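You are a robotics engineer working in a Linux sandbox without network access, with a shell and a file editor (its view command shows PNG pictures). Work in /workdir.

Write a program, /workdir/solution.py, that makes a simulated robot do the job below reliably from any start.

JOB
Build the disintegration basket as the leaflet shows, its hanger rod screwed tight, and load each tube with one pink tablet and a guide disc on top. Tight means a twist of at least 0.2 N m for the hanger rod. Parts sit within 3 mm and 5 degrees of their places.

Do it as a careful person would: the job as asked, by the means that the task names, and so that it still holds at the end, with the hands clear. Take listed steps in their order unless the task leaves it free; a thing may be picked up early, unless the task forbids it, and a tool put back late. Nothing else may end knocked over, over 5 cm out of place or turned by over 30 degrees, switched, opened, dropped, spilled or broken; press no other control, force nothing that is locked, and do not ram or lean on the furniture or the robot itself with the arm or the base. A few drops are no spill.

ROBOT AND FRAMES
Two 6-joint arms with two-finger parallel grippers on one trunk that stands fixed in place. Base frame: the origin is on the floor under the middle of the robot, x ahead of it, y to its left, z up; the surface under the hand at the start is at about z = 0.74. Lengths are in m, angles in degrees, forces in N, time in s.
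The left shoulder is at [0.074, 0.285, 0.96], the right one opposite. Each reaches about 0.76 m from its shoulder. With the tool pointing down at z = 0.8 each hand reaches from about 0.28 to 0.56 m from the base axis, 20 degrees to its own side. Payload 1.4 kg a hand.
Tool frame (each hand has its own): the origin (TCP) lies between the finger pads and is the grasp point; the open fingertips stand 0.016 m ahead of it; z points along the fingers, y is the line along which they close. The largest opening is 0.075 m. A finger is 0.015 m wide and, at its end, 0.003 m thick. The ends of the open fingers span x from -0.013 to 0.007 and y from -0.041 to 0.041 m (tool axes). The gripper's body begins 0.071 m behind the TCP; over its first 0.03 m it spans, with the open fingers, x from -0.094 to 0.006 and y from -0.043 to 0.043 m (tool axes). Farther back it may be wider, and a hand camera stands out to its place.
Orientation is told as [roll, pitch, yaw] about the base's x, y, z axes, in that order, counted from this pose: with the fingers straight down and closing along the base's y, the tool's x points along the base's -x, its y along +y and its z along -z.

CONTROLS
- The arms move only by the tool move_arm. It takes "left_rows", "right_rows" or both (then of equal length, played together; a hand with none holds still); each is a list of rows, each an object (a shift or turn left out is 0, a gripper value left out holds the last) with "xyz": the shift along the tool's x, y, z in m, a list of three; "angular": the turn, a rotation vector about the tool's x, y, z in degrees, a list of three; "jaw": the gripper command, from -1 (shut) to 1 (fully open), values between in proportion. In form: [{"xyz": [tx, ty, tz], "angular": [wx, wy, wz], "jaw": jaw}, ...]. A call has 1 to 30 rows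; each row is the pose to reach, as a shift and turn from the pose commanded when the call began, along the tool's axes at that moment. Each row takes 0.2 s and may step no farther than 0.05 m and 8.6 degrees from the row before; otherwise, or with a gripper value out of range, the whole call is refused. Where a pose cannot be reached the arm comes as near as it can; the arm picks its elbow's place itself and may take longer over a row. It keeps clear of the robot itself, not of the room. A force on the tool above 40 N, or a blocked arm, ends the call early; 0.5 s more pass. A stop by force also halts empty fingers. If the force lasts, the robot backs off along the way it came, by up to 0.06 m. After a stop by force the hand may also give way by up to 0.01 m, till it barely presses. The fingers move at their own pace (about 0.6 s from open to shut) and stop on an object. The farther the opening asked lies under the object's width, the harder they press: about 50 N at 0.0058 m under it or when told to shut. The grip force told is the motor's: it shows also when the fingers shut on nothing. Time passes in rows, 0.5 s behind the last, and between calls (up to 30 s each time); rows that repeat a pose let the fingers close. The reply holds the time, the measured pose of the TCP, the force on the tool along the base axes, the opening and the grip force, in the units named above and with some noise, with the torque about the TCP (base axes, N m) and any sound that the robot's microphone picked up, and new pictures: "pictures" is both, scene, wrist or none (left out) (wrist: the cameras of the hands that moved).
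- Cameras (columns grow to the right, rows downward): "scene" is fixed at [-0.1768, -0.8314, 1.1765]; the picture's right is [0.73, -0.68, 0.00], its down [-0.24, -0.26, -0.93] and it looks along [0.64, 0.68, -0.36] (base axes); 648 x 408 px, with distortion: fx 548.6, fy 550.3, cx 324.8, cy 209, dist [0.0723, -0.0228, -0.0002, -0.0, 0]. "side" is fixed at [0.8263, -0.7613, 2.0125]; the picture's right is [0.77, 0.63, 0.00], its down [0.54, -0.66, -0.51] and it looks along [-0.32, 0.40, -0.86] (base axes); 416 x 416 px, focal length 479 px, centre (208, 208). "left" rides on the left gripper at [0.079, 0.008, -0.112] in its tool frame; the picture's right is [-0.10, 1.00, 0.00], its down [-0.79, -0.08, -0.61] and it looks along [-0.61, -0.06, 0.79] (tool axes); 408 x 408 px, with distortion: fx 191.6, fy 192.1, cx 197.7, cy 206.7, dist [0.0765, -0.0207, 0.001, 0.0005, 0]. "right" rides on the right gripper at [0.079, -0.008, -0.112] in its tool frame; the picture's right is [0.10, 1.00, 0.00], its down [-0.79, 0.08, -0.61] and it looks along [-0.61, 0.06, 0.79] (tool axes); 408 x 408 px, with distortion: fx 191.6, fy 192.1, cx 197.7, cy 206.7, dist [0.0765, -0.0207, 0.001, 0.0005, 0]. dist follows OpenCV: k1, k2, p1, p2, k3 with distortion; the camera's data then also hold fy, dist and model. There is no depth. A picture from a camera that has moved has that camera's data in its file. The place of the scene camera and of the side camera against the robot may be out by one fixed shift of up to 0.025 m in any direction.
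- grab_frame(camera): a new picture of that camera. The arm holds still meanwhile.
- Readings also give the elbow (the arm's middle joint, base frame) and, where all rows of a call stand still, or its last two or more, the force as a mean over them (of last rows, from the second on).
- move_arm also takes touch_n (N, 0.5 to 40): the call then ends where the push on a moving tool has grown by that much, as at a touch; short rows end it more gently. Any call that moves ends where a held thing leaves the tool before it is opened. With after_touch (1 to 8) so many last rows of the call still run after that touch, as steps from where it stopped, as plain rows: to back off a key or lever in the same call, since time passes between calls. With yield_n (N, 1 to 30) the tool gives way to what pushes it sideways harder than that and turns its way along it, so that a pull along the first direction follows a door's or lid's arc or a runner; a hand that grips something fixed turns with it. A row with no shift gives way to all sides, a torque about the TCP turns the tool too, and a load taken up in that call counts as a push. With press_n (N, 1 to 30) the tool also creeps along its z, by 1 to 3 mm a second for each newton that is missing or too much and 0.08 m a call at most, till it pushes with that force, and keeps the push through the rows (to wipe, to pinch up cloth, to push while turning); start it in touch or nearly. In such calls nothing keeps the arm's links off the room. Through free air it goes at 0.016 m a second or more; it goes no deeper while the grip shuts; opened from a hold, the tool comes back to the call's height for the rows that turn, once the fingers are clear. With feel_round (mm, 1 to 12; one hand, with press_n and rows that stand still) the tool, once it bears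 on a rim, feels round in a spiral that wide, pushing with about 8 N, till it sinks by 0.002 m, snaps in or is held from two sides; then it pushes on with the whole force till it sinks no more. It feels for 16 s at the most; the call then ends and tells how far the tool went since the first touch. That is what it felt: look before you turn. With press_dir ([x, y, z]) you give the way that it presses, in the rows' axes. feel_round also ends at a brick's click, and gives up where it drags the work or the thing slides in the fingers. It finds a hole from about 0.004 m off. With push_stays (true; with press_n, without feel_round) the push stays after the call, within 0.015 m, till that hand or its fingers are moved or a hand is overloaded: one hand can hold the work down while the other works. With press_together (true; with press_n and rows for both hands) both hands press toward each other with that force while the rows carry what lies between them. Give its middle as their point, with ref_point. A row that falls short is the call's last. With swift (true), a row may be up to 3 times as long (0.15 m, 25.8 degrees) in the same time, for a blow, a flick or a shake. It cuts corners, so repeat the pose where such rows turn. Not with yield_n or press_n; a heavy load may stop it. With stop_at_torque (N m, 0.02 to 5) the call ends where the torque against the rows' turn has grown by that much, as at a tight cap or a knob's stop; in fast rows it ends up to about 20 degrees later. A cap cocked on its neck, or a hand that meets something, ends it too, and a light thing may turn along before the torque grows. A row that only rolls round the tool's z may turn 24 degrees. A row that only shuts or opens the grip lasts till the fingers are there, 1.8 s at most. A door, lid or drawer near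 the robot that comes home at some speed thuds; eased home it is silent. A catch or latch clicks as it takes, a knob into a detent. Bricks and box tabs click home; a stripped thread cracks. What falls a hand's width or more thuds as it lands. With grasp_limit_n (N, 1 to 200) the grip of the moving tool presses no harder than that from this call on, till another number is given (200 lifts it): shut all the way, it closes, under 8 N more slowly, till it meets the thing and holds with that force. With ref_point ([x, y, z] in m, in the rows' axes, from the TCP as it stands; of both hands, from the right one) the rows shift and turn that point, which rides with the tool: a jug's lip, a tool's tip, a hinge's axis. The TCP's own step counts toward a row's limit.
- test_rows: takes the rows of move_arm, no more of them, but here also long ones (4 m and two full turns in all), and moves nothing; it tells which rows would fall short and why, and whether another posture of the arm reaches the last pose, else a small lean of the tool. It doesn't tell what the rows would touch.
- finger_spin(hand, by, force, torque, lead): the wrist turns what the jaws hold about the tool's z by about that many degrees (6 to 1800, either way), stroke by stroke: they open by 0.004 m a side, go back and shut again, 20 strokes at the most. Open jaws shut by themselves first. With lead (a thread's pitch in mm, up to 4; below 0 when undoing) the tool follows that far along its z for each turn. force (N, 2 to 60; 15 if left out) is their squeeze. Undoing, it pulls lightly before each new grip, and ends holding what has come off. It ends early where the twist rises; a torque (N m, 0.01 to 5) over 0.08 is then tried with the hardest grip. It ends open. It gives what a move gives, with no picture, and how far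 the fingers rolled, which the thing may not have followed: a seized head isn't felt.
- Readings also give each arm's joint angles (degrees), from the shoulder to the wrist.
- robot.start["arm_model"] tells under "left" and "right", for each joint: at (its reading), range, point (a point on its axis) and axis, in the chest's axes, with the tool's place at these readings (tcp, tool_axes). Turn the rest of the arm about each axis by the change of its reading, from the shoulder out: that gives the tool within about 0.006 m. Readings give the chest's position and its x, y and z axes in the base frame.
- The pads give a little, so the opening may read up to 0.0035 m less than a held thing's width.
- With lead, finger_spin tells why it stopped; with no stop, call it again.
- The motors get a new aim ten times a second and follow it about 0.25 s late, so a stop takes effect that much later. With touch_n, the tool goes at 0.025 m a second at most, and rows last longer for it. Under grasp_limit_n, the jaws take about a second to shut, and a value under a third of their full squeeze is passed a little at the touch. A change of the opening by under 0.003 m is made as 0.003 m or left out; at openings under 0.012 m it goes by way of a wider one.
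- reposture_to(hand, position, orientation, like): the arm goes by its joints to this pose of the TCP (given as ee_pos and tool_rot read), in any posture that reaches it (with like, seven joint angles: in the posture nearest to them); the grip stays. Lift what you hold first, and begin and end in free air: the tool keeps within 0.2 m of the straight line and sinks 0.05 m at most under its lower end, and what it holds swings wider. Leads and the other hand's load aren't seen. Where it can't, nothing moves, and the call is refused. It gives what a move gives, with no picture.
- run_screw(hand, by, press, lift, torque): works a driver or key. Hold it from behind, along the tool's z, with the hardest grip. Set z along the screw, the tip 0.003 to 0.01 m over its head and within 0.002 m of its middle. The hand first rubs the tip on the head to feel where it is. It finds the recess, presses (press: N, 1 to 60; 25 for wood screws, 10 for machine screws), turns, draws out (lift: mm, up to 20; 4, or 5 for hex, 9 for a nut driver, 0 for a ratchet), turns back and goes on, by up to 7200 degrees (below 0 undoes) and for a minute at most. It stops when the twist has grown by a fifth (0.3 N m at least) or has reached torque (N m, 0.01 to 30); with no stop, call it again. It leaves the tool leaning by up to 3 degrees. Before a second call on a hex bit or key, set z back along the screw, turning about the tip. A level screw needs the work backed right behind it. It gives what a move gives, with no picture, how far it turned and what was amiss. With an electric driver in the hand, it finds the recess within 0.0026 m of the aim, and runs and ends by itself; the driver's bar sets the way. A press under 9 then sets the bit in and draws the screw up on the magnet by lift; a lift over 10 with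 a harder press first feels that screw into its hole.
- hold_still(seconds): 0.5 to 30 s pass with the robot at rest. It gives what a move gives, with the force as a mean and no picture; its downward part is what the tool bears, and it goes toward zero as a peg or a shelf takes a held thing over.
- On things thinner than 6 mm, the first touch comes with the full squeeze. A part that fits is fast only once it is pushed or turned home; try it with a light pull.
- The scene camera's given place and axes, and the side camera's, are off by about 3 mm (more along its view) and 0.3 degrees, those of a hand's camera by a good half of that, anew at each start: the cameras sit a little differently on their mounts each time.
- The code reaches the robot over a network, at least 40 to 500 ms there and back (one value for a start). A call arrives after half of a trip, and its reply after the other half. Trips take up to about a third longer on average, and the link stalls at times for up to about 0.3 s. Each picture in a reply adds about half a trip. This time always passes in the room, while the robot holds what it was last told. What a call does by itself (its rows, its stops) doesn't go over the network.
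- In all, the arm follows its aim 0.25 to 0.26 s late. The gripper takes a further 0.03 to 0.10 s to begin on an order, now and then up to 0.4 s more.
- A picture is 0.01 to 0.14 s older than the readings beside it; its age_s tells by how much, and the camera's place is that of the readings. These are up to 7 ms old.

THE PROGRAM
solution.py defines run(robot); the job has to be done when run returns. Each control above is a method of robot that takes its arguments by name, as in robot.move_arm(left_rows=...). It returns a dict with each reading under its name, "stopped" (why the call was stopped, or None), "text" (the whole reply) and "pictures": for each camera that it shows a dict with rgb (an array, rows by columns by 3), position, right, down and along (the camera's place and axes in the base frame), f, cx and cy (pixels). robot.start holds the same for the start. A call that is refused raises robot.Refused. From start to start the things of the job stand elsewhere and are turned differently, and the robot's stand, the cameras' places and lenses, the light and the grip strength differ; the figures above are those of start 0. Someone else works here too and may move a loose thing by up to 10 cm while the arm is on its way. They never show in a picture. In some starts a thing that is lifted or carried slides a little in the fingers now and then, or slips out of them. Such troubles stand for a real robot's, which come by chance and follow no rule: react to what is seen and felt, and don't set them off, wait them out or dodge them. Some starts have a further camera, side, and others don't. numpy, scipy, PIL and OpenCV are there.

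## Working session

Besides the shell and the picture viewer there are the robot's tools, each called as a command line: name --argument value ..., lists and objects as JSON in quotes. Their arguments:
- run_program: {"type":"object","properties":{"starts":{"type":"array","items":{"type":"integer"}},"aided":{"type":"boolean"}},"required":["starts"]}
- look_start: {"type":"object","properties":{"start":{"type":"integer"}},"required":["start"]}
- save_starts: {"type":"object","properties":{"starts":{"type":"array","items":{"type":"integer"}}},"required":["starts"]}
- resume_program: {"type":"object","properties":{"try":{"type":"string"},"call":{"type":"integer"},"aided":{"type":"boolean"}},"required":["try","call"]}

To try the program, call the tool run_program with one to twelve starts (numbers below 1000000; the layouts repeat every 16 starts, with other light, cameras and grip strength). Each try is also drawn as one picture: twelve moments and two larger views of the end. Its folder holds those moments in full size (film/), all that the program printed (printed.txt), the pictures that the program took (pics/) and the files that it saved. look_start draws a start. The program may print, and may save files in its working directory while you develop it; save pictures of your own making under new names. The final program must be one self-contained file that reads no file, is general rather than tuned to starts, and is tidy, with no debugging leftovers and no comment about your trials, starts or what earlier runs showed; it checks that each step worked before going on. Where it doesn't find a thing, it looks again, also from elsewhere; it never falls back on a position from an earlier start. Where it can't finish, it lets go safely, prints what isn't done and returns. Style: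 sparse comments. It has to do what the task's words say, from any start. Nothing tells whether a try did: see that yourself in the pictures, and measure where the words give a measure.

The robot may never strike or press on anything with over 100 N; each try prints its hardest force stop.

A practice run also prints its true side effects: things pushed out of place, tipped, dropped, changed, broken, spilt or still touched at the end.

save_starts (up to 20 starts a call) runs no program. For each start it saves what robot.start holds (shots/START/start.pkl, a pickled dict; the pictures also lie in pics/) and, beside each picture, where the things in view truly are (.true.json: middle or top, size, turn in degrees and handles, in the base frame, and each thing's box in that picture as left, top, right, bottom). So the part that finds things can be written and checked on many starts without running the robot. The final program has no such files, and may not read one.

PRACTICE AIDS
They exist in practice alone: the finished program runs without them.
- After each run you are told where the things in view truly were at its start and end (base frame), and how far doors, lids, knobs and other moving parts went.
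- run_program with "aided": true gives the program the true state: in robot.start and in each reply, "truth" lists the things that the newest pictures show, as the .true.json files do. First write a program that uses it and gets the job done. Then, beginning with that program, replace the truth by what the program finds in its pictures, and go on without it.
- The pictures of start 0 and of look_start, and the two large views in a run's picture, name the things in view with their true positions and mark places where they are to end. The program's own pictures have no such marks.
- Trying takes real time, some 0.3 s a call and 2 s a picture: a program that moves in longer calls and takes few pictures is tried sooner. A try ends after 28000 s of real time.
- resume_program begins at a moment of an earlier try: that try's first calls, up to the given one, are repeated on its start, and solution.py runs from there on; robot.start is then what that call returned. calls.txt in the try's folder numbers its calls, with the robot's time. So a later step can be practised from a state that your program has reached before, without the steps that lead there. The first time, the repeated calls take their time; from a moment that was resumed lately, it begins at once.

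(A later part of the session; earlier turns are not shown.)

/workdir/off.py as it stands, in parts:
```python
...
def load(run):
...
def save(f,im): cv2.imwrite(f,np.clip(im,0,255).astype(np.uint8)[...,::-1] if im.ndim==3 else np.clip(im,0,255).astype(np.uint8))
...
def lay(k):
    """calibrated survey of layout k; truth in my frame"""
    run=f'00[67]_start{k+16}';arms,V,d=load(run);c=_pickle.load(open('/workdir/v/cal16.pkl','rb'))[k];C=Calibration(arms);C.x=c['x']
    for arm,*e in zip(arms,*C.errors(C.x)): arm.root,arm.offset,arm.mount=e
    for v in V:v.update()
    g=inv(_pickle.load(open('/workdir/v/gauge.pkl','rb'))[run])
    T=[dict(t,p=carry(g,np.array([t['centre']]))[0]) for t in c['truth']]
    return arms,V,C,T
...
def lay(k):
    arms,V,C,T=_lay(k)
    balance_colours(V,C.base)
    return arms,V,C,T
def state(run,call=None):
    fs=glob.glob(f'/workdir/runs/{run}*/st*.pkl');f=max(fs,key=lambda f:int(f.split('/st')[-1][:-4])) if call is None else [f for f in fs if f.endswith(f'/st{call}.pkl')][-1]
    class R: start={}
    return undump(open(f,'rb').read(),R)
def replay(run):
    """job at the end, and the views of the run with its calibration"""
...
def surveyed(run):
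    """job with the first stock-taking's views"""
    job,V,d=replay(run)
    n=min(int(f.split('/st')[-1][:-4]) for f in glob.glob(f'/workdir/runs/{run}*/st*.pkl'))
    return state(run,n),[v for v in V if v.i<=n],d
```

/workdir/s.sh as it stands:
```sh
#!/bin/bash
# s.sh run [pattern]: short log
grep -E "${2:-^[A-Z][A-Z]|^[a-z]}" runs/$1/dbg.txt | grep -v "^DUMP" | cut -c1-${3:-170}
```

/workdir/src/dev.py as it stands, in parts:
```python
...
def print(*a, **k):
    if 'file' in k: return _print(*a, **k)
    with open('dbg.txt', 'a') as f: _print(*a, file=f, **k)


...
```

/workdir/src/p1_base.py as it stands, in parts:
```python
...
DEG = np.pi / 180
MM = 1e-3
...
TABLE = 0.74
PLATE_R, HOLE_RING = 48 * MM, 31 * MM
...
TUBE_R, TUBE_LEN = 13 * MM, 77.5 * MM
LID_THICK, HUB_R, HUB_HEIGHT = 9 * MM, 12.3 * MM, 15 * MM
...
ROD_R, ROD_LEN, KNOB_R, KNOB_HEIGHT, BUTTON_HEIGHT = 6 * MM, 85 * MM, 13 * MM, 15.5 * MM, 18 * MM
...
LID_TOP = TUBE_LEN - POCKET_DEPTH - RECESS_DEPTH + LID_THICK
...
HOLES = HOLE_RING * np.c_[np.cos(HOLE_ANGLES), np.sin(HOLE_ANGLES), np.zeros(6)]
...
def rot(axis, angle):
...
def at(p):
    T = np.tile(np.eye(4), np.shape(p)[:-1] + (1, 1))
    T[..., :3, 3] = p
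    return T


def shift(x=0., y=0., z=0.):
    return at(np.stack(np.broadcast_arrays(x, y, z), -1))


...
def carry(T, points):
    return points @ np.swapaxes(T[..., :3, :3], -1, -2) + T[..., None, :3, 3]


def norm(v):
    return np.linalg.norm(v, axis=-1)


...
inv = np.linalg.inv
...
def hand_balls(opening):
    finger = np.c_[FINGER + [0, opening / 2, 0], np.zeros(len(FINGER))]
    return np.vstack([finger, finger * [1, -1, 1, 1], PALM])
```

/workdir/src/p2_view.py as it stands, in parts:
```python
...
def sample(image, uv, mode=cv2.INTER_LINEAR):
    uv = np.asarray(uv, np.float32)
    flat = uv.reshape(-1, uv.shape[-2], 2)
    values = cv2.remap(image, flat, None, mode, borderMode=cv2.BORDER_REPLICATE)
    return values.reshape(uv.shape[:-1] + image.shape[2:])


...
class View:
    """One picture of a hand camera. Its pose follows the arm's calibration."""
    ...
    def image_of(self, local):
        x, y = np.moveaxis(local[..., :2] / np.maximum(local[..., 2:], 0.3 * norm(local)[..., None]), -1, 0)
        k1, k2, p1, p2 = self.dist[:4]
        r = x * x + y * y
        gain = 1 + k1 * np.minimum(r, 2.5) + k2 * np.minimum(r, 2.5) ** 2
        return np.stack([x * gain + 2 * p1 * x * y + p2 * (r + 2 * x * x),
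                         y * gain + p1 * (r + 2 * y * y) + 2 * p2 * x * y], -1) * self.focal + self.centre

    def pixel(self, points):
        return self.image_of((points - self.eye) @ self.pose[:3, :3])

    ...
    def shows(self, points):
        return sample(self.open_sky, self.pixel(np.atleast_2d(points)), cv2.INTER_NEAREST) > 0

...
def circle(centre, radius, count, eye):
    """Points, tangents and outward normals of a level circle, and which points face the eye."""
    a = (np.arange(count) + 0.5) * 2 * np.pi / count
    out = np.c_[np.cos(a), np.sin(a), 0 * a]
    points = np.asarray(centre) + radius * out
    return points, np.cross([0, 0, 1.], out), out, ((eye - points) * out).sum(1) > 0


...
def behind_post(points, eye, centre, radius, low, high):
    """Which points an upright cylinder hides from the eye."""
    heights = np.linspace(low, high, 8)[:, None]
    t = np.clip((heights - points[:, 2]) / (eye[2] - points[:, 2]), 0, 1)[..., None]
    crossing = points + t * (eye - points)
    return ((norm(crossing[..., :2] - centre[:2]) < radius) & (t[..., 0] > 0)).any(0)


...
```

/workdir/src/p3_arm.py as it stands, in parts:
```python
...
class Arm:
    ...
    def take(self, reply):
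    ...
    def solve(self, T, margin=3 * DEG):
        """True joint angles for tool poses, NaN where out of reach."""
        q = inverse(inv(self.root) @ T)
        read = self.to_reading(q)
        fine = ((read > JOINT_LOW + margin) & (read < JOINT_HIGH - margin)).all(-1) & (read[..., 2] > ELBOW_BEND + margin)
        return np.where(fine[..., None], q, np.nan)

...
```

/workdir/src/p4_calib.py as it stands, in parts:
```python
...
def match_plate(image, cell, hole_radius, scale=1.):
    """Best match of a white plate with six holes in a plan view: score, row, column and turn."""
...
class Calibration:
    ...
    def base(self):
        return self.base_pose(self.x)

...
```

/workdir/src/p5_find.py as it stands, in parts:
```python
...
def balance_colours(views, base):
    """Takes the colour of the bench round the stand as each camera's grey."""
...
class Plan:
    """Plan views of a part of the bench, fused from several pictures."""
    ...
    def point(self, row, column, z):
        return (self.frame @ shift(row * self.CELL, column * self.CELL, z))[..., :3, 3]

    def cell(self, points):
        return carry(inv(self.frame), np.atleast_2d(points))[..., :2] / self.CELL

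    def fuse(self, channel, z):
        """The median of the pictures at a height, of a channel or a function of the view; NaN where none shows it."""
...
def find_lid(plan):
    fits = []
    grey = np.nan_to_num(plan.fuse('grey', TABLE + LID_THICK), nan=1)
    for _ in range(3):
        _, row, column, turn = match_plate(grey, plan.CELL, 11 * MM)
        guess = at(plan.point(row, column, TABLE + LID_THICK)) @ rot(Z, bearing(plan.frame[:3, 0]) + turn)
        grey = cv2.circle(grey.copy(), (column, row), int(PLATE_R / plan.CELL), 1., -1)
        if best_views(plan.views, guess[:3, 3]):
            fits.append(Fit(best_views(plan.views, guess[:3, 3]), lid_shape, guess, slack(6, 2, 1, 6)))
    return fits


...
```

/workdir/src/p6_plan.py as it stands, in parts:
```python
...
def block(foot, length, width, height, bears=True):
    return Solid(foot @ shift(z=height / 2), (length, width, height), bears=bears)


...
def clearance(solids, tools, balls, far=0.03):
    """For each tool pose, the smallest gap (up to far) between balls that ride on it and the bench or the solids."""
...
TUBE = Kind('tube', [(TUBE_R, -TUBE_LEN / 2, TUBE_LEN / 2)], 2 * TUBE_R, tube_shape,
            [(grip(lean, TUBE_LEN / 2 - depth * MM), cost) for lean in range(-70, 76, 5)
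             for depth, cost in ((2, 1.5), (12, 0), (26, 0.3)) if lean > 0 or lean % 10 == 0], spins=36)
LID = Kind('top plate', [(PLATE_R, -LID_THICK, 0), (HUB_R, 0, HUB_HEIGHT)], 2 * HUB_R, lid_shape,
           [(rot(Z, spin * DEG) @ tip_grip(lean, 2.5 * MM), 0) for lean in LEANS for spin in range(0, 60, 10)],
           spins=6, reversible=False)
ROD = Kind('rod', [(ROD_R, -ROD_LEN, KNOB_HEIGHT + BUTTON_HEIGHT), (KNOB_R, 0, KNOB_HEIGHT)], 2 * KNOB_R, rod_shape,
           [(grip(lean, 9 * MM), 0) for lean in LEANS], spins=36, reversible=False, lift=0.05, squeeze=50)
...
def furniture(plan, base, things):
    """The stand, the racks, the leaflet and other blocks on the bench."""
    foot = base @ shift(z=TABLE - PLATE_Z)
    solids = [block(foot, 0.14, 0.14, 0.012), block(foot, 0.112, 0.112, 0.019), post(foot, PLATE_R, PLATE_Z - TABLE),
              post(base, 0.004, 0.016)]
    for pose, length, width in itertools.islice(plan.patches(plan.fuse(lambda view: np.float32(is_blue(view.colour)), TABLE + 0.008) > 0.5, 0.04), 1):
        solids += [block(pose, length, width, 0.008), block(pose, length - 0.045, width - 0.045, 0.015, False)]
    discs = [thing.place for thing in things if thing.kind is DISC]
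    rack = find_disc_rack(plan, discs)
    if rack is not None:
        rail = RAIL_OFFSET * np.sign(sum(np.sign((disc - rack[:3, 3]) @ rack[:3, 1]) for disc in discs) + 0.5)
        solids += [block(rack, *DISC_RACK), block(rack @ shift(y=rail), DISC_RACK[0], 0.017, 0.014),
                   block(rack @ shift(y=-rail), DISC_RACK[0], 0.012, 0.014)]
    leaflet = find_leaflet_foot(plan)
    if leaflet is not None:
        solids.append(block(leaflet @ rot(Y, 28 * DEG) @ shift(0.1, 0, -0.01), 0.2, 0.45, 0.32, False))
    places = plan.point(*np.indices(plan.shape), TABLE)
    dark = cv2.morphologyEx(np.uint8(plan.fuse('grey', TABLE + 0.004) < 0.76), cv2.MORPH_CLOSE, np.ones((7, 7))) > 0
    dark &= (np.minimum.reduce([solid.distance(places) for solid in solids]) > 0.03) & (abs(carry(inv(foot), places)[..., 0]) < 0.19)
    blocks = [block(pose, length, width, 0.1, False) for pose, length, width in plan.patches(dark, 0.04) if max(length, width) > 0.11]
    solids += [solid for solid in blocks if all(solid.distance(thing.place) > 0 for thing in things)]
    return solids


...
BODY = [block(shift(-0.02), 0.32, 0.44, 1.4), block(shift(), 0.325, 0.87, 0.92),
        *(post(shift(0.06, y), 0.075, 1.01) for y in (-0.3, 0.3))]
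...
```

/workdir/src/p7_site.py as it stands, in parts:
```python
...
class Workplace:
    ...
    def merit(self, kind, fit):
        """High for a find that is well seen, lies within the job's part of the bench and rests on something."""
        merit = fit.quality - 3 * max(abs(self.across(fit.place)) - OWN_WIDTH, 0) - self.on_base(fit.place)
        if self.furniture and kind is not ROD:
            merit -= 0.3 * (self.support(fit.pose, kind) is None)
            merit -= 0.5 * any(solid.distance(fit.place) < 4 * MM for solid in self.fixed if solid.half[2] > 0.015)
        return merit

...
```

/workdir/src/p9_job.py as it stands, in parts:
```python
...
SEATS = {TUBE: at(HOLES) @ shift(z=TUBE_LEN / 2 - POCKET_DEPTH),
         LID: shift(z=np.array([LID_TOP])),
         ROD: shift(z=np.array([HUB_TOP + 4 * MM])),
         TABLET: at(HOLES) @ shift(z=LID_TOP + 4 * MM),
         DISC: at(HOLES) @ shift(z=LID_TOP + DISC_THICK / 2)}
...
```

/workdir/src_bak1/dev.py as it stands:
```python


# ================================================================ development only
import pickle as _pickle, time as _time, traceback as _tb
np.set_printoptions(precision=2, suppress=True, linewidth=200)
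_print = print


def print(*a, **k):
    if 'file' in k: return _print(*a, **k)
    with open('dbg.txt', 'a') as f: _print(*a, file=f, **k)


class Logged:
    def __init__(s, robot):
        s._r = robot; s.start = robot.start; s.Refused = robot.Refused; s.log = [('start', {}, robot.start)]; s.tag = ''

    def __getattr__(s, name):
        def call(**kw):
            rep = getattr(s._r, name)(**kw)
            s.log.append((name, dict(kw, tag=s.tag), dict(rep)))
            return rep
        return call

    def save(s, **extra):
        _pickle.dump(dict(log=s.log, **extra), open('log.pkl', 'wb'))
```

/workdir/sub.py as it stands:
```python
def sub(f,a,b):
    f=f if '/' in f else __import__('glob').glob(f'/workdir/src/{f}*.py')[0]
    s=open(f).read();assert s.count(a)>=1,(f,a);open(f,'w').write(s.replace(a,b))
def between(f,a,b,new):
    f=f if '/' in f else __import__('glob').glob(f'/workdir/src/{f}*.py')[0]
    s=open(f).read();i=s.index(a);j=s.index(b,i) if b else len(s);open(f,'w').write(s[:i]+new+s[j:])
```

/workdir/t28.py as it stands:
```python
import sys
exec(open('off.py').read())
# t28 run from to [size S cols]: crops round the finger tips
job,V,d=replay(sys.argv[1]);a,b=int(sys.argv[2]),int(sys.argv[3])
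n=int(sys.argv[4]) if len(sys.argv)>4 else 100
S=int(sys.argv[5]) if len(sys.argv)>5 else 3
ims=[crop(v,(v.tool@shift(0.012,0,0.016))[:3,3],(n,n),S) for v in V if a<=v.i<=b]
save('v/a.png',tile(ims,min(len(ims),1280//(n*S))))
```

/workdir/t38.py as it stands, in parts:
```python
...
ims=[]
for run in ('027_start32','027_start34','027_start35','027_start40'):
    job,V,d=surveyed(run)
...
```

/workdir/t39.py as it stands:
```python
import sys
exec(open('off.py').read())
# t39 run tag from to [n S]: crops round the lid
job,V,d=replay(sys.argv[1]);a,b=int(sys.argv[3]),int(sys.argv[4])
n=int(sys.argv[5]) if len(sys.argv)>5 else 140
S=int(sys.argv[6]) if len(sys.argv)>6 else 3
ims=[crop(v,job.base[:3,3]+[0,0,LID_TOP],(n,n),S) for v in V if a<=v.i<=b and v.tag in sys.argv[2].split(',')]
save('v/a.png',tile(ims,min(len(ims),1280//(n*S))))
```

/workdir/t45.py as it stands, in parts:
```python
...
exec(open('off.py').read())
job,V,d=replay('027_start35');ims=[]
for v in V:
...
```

```bash
cd /workdir && ./s.sh 030_start54 "^(top|tube|rod|cal)" 200 | head -8; cat > t49.py <<'E'
import sys
exec(open('off.py').read())
def sightline(base,k,eye):
    """for points over the bottom of tube k: visible?, tubes crossed"""
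    e=carry(inv(base),eye[None])[0]
    pts=HOLES[k]+np.vstack([[0,0,0]]+[circle((0,0,0),r*MM,n,e)[0] for r,n in((2.5,6),(5,12))])
    ok=np.ones(len(pts),bool);hole=np.ones(len(pts),bool)
    for z in (LID_TOP,LID_TOP-LID_THICK):
        c=pts+(e-pts)*z/e[2]
        inh=norm(c[:,:2]-HOLES[k,:2])<9*MM
        hole&=inh;ok&=norm(c[:,:2])>PLATE_R+2*MM
    ok|=hole
    ok&=~behind_post(pts,e,np.zeros(3),ROD_R+MM,0,.07)
    cross=sum(behind_post(pts,e,HOLES[j],TUBE_R,0,.07).astype(int) for j in range(6) if j!=k)
    return carry(base,pts),ok,hole,cross
R=[]
for run in ['030_start48','030_start49','030_start51','030_start54','027_start34','027_start35','027_start40']:
    job,V,d=replay(run);t0={};d0={}
    g=job.base[:3,3]
    ref=[t for n,kw,rep in d['log'] for t in rep.get('truth',[]) if 'tube' in t['name'] and abs(t['centre'][2]-.799)<.002 and norm(np.array(t['centre'][:2])-g[:2])<.06]
    last={}
    for t in ref[-400:]: last[tuple(np.round(t['centre'][:2],2))]=t['centre']
    mid=np.array([ (np.max([c[i] for c in last.values()])+np.min([c[i] for c in last.values()]))/2 for i in(0,1)]);H=carry(job.base,HOLES)[:,:2]-g[:2]+mid
    for i,(n,kw,rep) in enumerate(d['log']):
        for t in rep.get('truth',[]):
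            dd=norm(H-t['centre'][:2])
            if dd.min()<.011 and .757<t['centre'][2]<.78:
                if 'tablet' in t['name']: t0.setdefault(dd.argmin(),i)
                if 'disc' in t['name']: d0.setdefault(dd.argmin(),i)
    first=min(t0.values())-40
    for v in V:
        if v.i<first or v.i>min(d0.values(),default=1e9)-30: continue
        im=v.pink/(v.grey+.05)
        for k in range(6):
            if 0<t0.get(k,1e9)-v.i<25: continue
            pts,ok,hole,cross=sightline(job.base,k,v.eye);ok&=v.shows(pts)
            if ok.mean()<.8: continue
            s=sample(im,v.pixel(pts))[ok].max()
            R.append((v.i>=t0.get(k,1e9),'hole' if hole.mean()>.5 else f'side{int(np.median(cross))}',norm(v.eye-pts[0]),s,run,v.i,k))
    print(run,t0)
for kind in ('hole','side0','side1','side2'):
    for lo,hi in((0,.3),(.3,.45),(.45,2)):
        for has in(0,1):
            s=np.array([r[3] for r in R if r[1]==kind and r[0]==has and lo<r[2]<=hi])
            if len(s): print(kind,hi,has,len(s),np.quantile(s,[0,.05,.25,.5,.75,.95,1]))
E
python3 t49.py
```

```text
calibration 21 [2.3 0.5 0.8 0.7 1.7 1.2 1.1 0.7 1.3 1.2 0.7 0.9 1.5 1.1 0.4 3.1 3.7 1.1 2.2 2.4 1.6] [ 0.5   0.04 -0.01] [array([-0.32,  0.53,  0.18, -2.  , -0.87, -2.88]), array([ 0.07, -0.27,  0.45,
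tube [(0.66, 456, 357, 752), (0.62, 360, 397, 778), (0.59, 342, 163, 779), (0.57, 633, 70, 778), (0.55, 500, 162, 778), (0.5, 627, 6, 778)]
top plate []
rod [(0.76, 646, -95, 758), (0.35, 810, -200, 761), (0.33, 856, -223, 760)]
tube [(0.64, 359, 397, 778), (0.62, 455, 357, 752), (0.56, 342, 163, 779), (0.54, 500, 163, 778), (0.54, 626, 6, 778), (0.54, 633, 70, 778)]
top plate []
rod [(0.67, 645, -95, 759), (0.35, 858, -213, 761), (0.26, 241, 54, 760)]
top plate [(0.96, 386, 300, 747)]bash:  6863 Killed                     python3 t49.py
```

```bash
cd /workdir && free -g | head -2; ls -la runs/030_start48/log.pkl; cat > t48.py <<'E'
import sys
exec(open('off.py').read())
job,V,d=surveyed('030_start54');V=[v for v in V if v.i<31]
balance_colours(V,job.base)
plan=Plan(V,job.base,-.27,.36,.64)
for f in find_lid(plan): print(f.quality,f.place,job.merit(LID,f))
grey = np.nan_to_num(plan.fuse('grey', TABLE + LID_THICK), nan=1)
r,c=plan.cell(np.array([.386,.3,.75]))[0].astype(int)
print(match_plate(grey,plan.CELL,11*MM),match_plate(grey[r-40:r+40,c-40:c+40].copy(),plan.CELL,11*MM))
save('v/a.png',grey[::-1,::-1]*100)
E
python3 t48.py
```

```text
               total        used        free      shared  buff/cache   available
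Mem:               3           0           3           0           0           3
-rw-r--r-- 1 agent agent 337152220 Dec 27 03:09 runs/030_start48/log.pkl
0.2568881685575365 [0.51 0.04 0.75] -1.0431118314424634
0.2869918699186992 [0.51 0.04 0.75] -1.0130081300813008
0.2869918699186992 [0.51 0.04 0.75] -1.0130081300813008
(0.6614516377449036, 139, 320, np.float64(0.0)) (0.6390122771263123, 40, 40, np.float64(0.20943951023931956))
```

View /workdir/v/a.png

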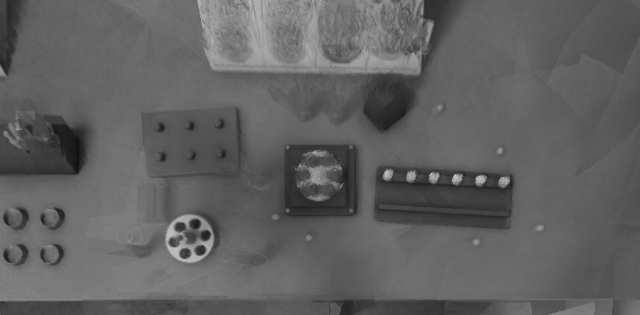

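```bash
cd /workdir && df -h . | tail -1; du -sh runs; cat > e.py <<'E'
from sub import *
sub('p5',"""    for _ in range(3):
        _, row""","""    places = plan.point(*np.indices(plan.shape), TABLE)
    grey[norm((places - plan.middle)[..., :2]) < 0.065] = 0.7
    for _ in range(3):
        _, row""")
sub('p5',"grey = cv2.circle(grey.copy(), (column, row), int(PLATE_R / plan.CELL), 1., -1)","grey[norm((places - guess[:3, 3])[..., :2]) < PLATE_R] = 0.7")
E
python3 e.py; cat >> off.py <<'E'
def lazy(run):
    """job, log and a generator of views"""
    job=state(run);d=_pickle.load(open(glob.glob(f'/workdir/runs/{run}*/log.pkl')[-1],'rb'))
    def gen(lo=0,hi=1e9,tags=None):
        for i,(name,kw,rep) in enumerate(d['log']):
            for a in job.arms:
                if a.side+'_width' in rep: a.take(rep)
                if kw.get(a.side+'_rows') and kw.get('pictures'): a.slack=0.
                c=i+d.get('first',0)
                if i and a.side in (rep.get('pictures') or {}) and lo<=c<=hi and (tags is None or kw.get('tag') in tags):
                    v=View(a,rep['pictures'][a.side]);v.tag=kw.get('tag');v.i=c;v.rep=rep;yield v
    return job,gen,d
E
sed -i 's/job,V,d=replay(run);t0/job,V,d=lazy(run);t0/; s/    for v in V:/    for v in V(first):/; s/^    print(run,t0)/    del job,V,d/' t49.py; sed -i 's/job,V,d=replay(sys.argv\[1\]);a,b=int(sys.argv\[2\]),int(sys.argv\[3\])/job,V,d=lazy(sys.argv[1]);a,b=int(sys.argv[2]),int(sys.argv[3]);V=V(a,b)/' t28.py; sed -i 's/job,V,d=replay(sys.argv\[1\]);a,b=int(sys.argv\[3\]),int(sys.argv\[4\])/job,V,d=lazy(sys.argv[1]);a,b=int(sys.argv[3]),int(sys.argv[4]);V=V(a,b)/' t39.py; python3 t48.py; python3 t49.py
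```

```text
/dev/vda        252G  4.9G   77G   6% /
3.4G	runs
0.9848993288590604 [0.39 0.3  0.75] 0.9848993288590604
0.070446735395189 [ 0.66 -0.36  0.75] 0.070446735395189
0.12070343725019984 [0.31 0.1  0.75] 0.12070343725019984
(0.6614516377449036, 139, 320, np.float64(0.0)) (0.6390122771263123, 40, 40, np.float64(0.20943951023931956))
hole 0.3 1 1 [0.51 0.51 0.51 0.51 0.51 0.51 0.51]
side0 0.3 0 117 [-0.23 -0.07 -0.03  0.    0.02  0.04  0.17]
side0 0.3 1 153 [-0.08  0.04  0.14  0.18  0.2   0.23  0.28]
side0 0.45 0 212 [-0.11 -0.07 -0.04 -0.01 -0.    0.13  0.19]
side0 0.45 1 1083 [-0.11  0.1   0.13  0.15  0.17  0.2   0.24]
side0 2 0 59 [-0.09 -0.07 -0.05 -0.03 -0.01  0.06  0.15]
side0 2 1 556 [-0.01  0.05  0.1   0.13  0.16  0.2   0.24]
side1 0.3 0 27 [-0.1  -0.08 -0.06 -0.04 -0.02  0.03  0.04]
side1 0.3 1 70 [-0.09 -0.09 -0.05 -0.04 -0.02  0.03  0.2 ]
side1 0.45 0 14 [-0.13 -0.13 -0.1  -0.08 -0.06 -0.    0.02]
side1 0.45 1 150 [-0.11 -0.08 -0.06 -0.04  0.02  0.13  0.15]
side1 2 0 58 [-0.11 -0.11 -0.1  -0.09 -0.08 -0.02  0.02]
side1 2 1 367 [-0.13 -0.09 -0.07 -0.05  0.    0.05  0.12]
side2 0.3 1 5 [-0.07 -0.07 -0.07 -0.03 -0.01 -0.01 -0.01]
side2 0.45 1 7 [-0.09 -0.08 -0.07 -0.05 -0.04 -0.03 -0.02]
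side2 2 0 1 [-0.06 -0.06 -0.06 -0.06 -0.06 -0.06 -0.06]
side2 2 1 45 [-0.11 -0.09 -0.08 -0.06 -0.05 -0.03 -0.  ]
```

```bash
cd /workdir && cat > t50.py <<'E'
import sys
exec(open('off.py').read())
import gc
for k in range(16):
    arms,V,C,T=lay(k);base=C.base;view=V[0]
    solids=TUBE.solids(base)+LID.solids(base@SEATS[LID][0])+ROD.solids(base@SEATS[ROD][0])+[block(base@shift(.2,0,-.026)@rot(Y,28*DEG)@shift(.1,0,-.01),.2,.45,.32)]+BODY
    rng=np.random.default_rng(0);n=20000;s=f'{k}'
    for hole in carry(base,HOLES):
        h=rng.uniform(.09,.2,n);eyes=hole+np.c_[0*h,0*h,LID_TOP+h]
        spin,a,b=rng.uniform([-np.pi,-.7,-.7],[np.pi,.2,.7],(n,3)).T
        cams=at(eyes)@rot(X,np.pi)@rot(Z,spin)@rot(Y,b)@rot(X,a)
        cnt=[]
        for arm in arms:
            tools=cams@inv(arm.mount);q=arm.solve(tools,5*DEG)
            uv=view.image_of(carry(inv(cams),hole[None])[:,0])-view.centre
            ok=~np.isnan(q[:,0])&(abs(uv-[0,-75])<[170,105]).all(1)
            ok[ok]=clearance(solids,tools[ok],hand_balls(0)[::2])>.02
            cnt.append(int(ok.sum()))
        s+=f' {cnt}'
    print(s,flush=True);del V;gc.collect()
E
python3 t50.py
```

```text
0 [105, 1274] [171, 1500] [70, 1716] [2, 1384] [0, 1048] [7, 1006]
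1 [2053, 1626] [2107, 1799] [1950, 2140] [1546, 1937] [1405, 1603] [1466, 1505]
2 [1758, 1484] [1835, 1653] [1751, 1997] [1416, 1836] [1249, 1494] [1271, 1395]
3 [1606, 2508] [1605, 2798] [1361, 3076] [1055, 2770] [964, 2246] [1093, 2236]
4 [2399, 0] [2668, 0] [2817, 0] [2478, 0] [2198, 0] [2172, 0]
5 [372, 786] [532, 930] [462, 1064] [188, 858] [85, 618] [148, 545]
6 [1393, 734] [1525, 909] [1458, 1178] [1104, 1010] [1012, 696] [1064, 557]
7 [1681, 36] [1813, 227] [1786, 328] [1538, 239] [1420, 66] [1435, 10]
8 [827, 1584] [895, 1810] [784, 2039] [499, 1768] [349, 1407] [501, 1374]
9 [463, 1985] [551, 2235] [402, 2533] [154, 2257] [97, 1831] [208, 1784]
10 [1912, 1445] [1981, 1606] [1846, 1843] [1491, 1662] [1324, 1379] [1364, 1304]
11 [585, 1550] [683, 1774] [618, 2032] [329, 1865] [192, 1480] [310, 1349]
12 [945, 2475] [1103, 2744] [875, 3083] [582, 3014] [450, 2522] [578, 2424]
13 [930, 42] [1215, 199] [1172, 273] [847, 133] [710, 25] [721, 7]
14 [2484, 1262] [2565, 1491] [2509, 1768] [2074, 1570] [1863, 1230] [1890, 1124]
15 [3, 160] [83, 256] [181, 542] [55, 595] [0, 372] [0, 127]
```

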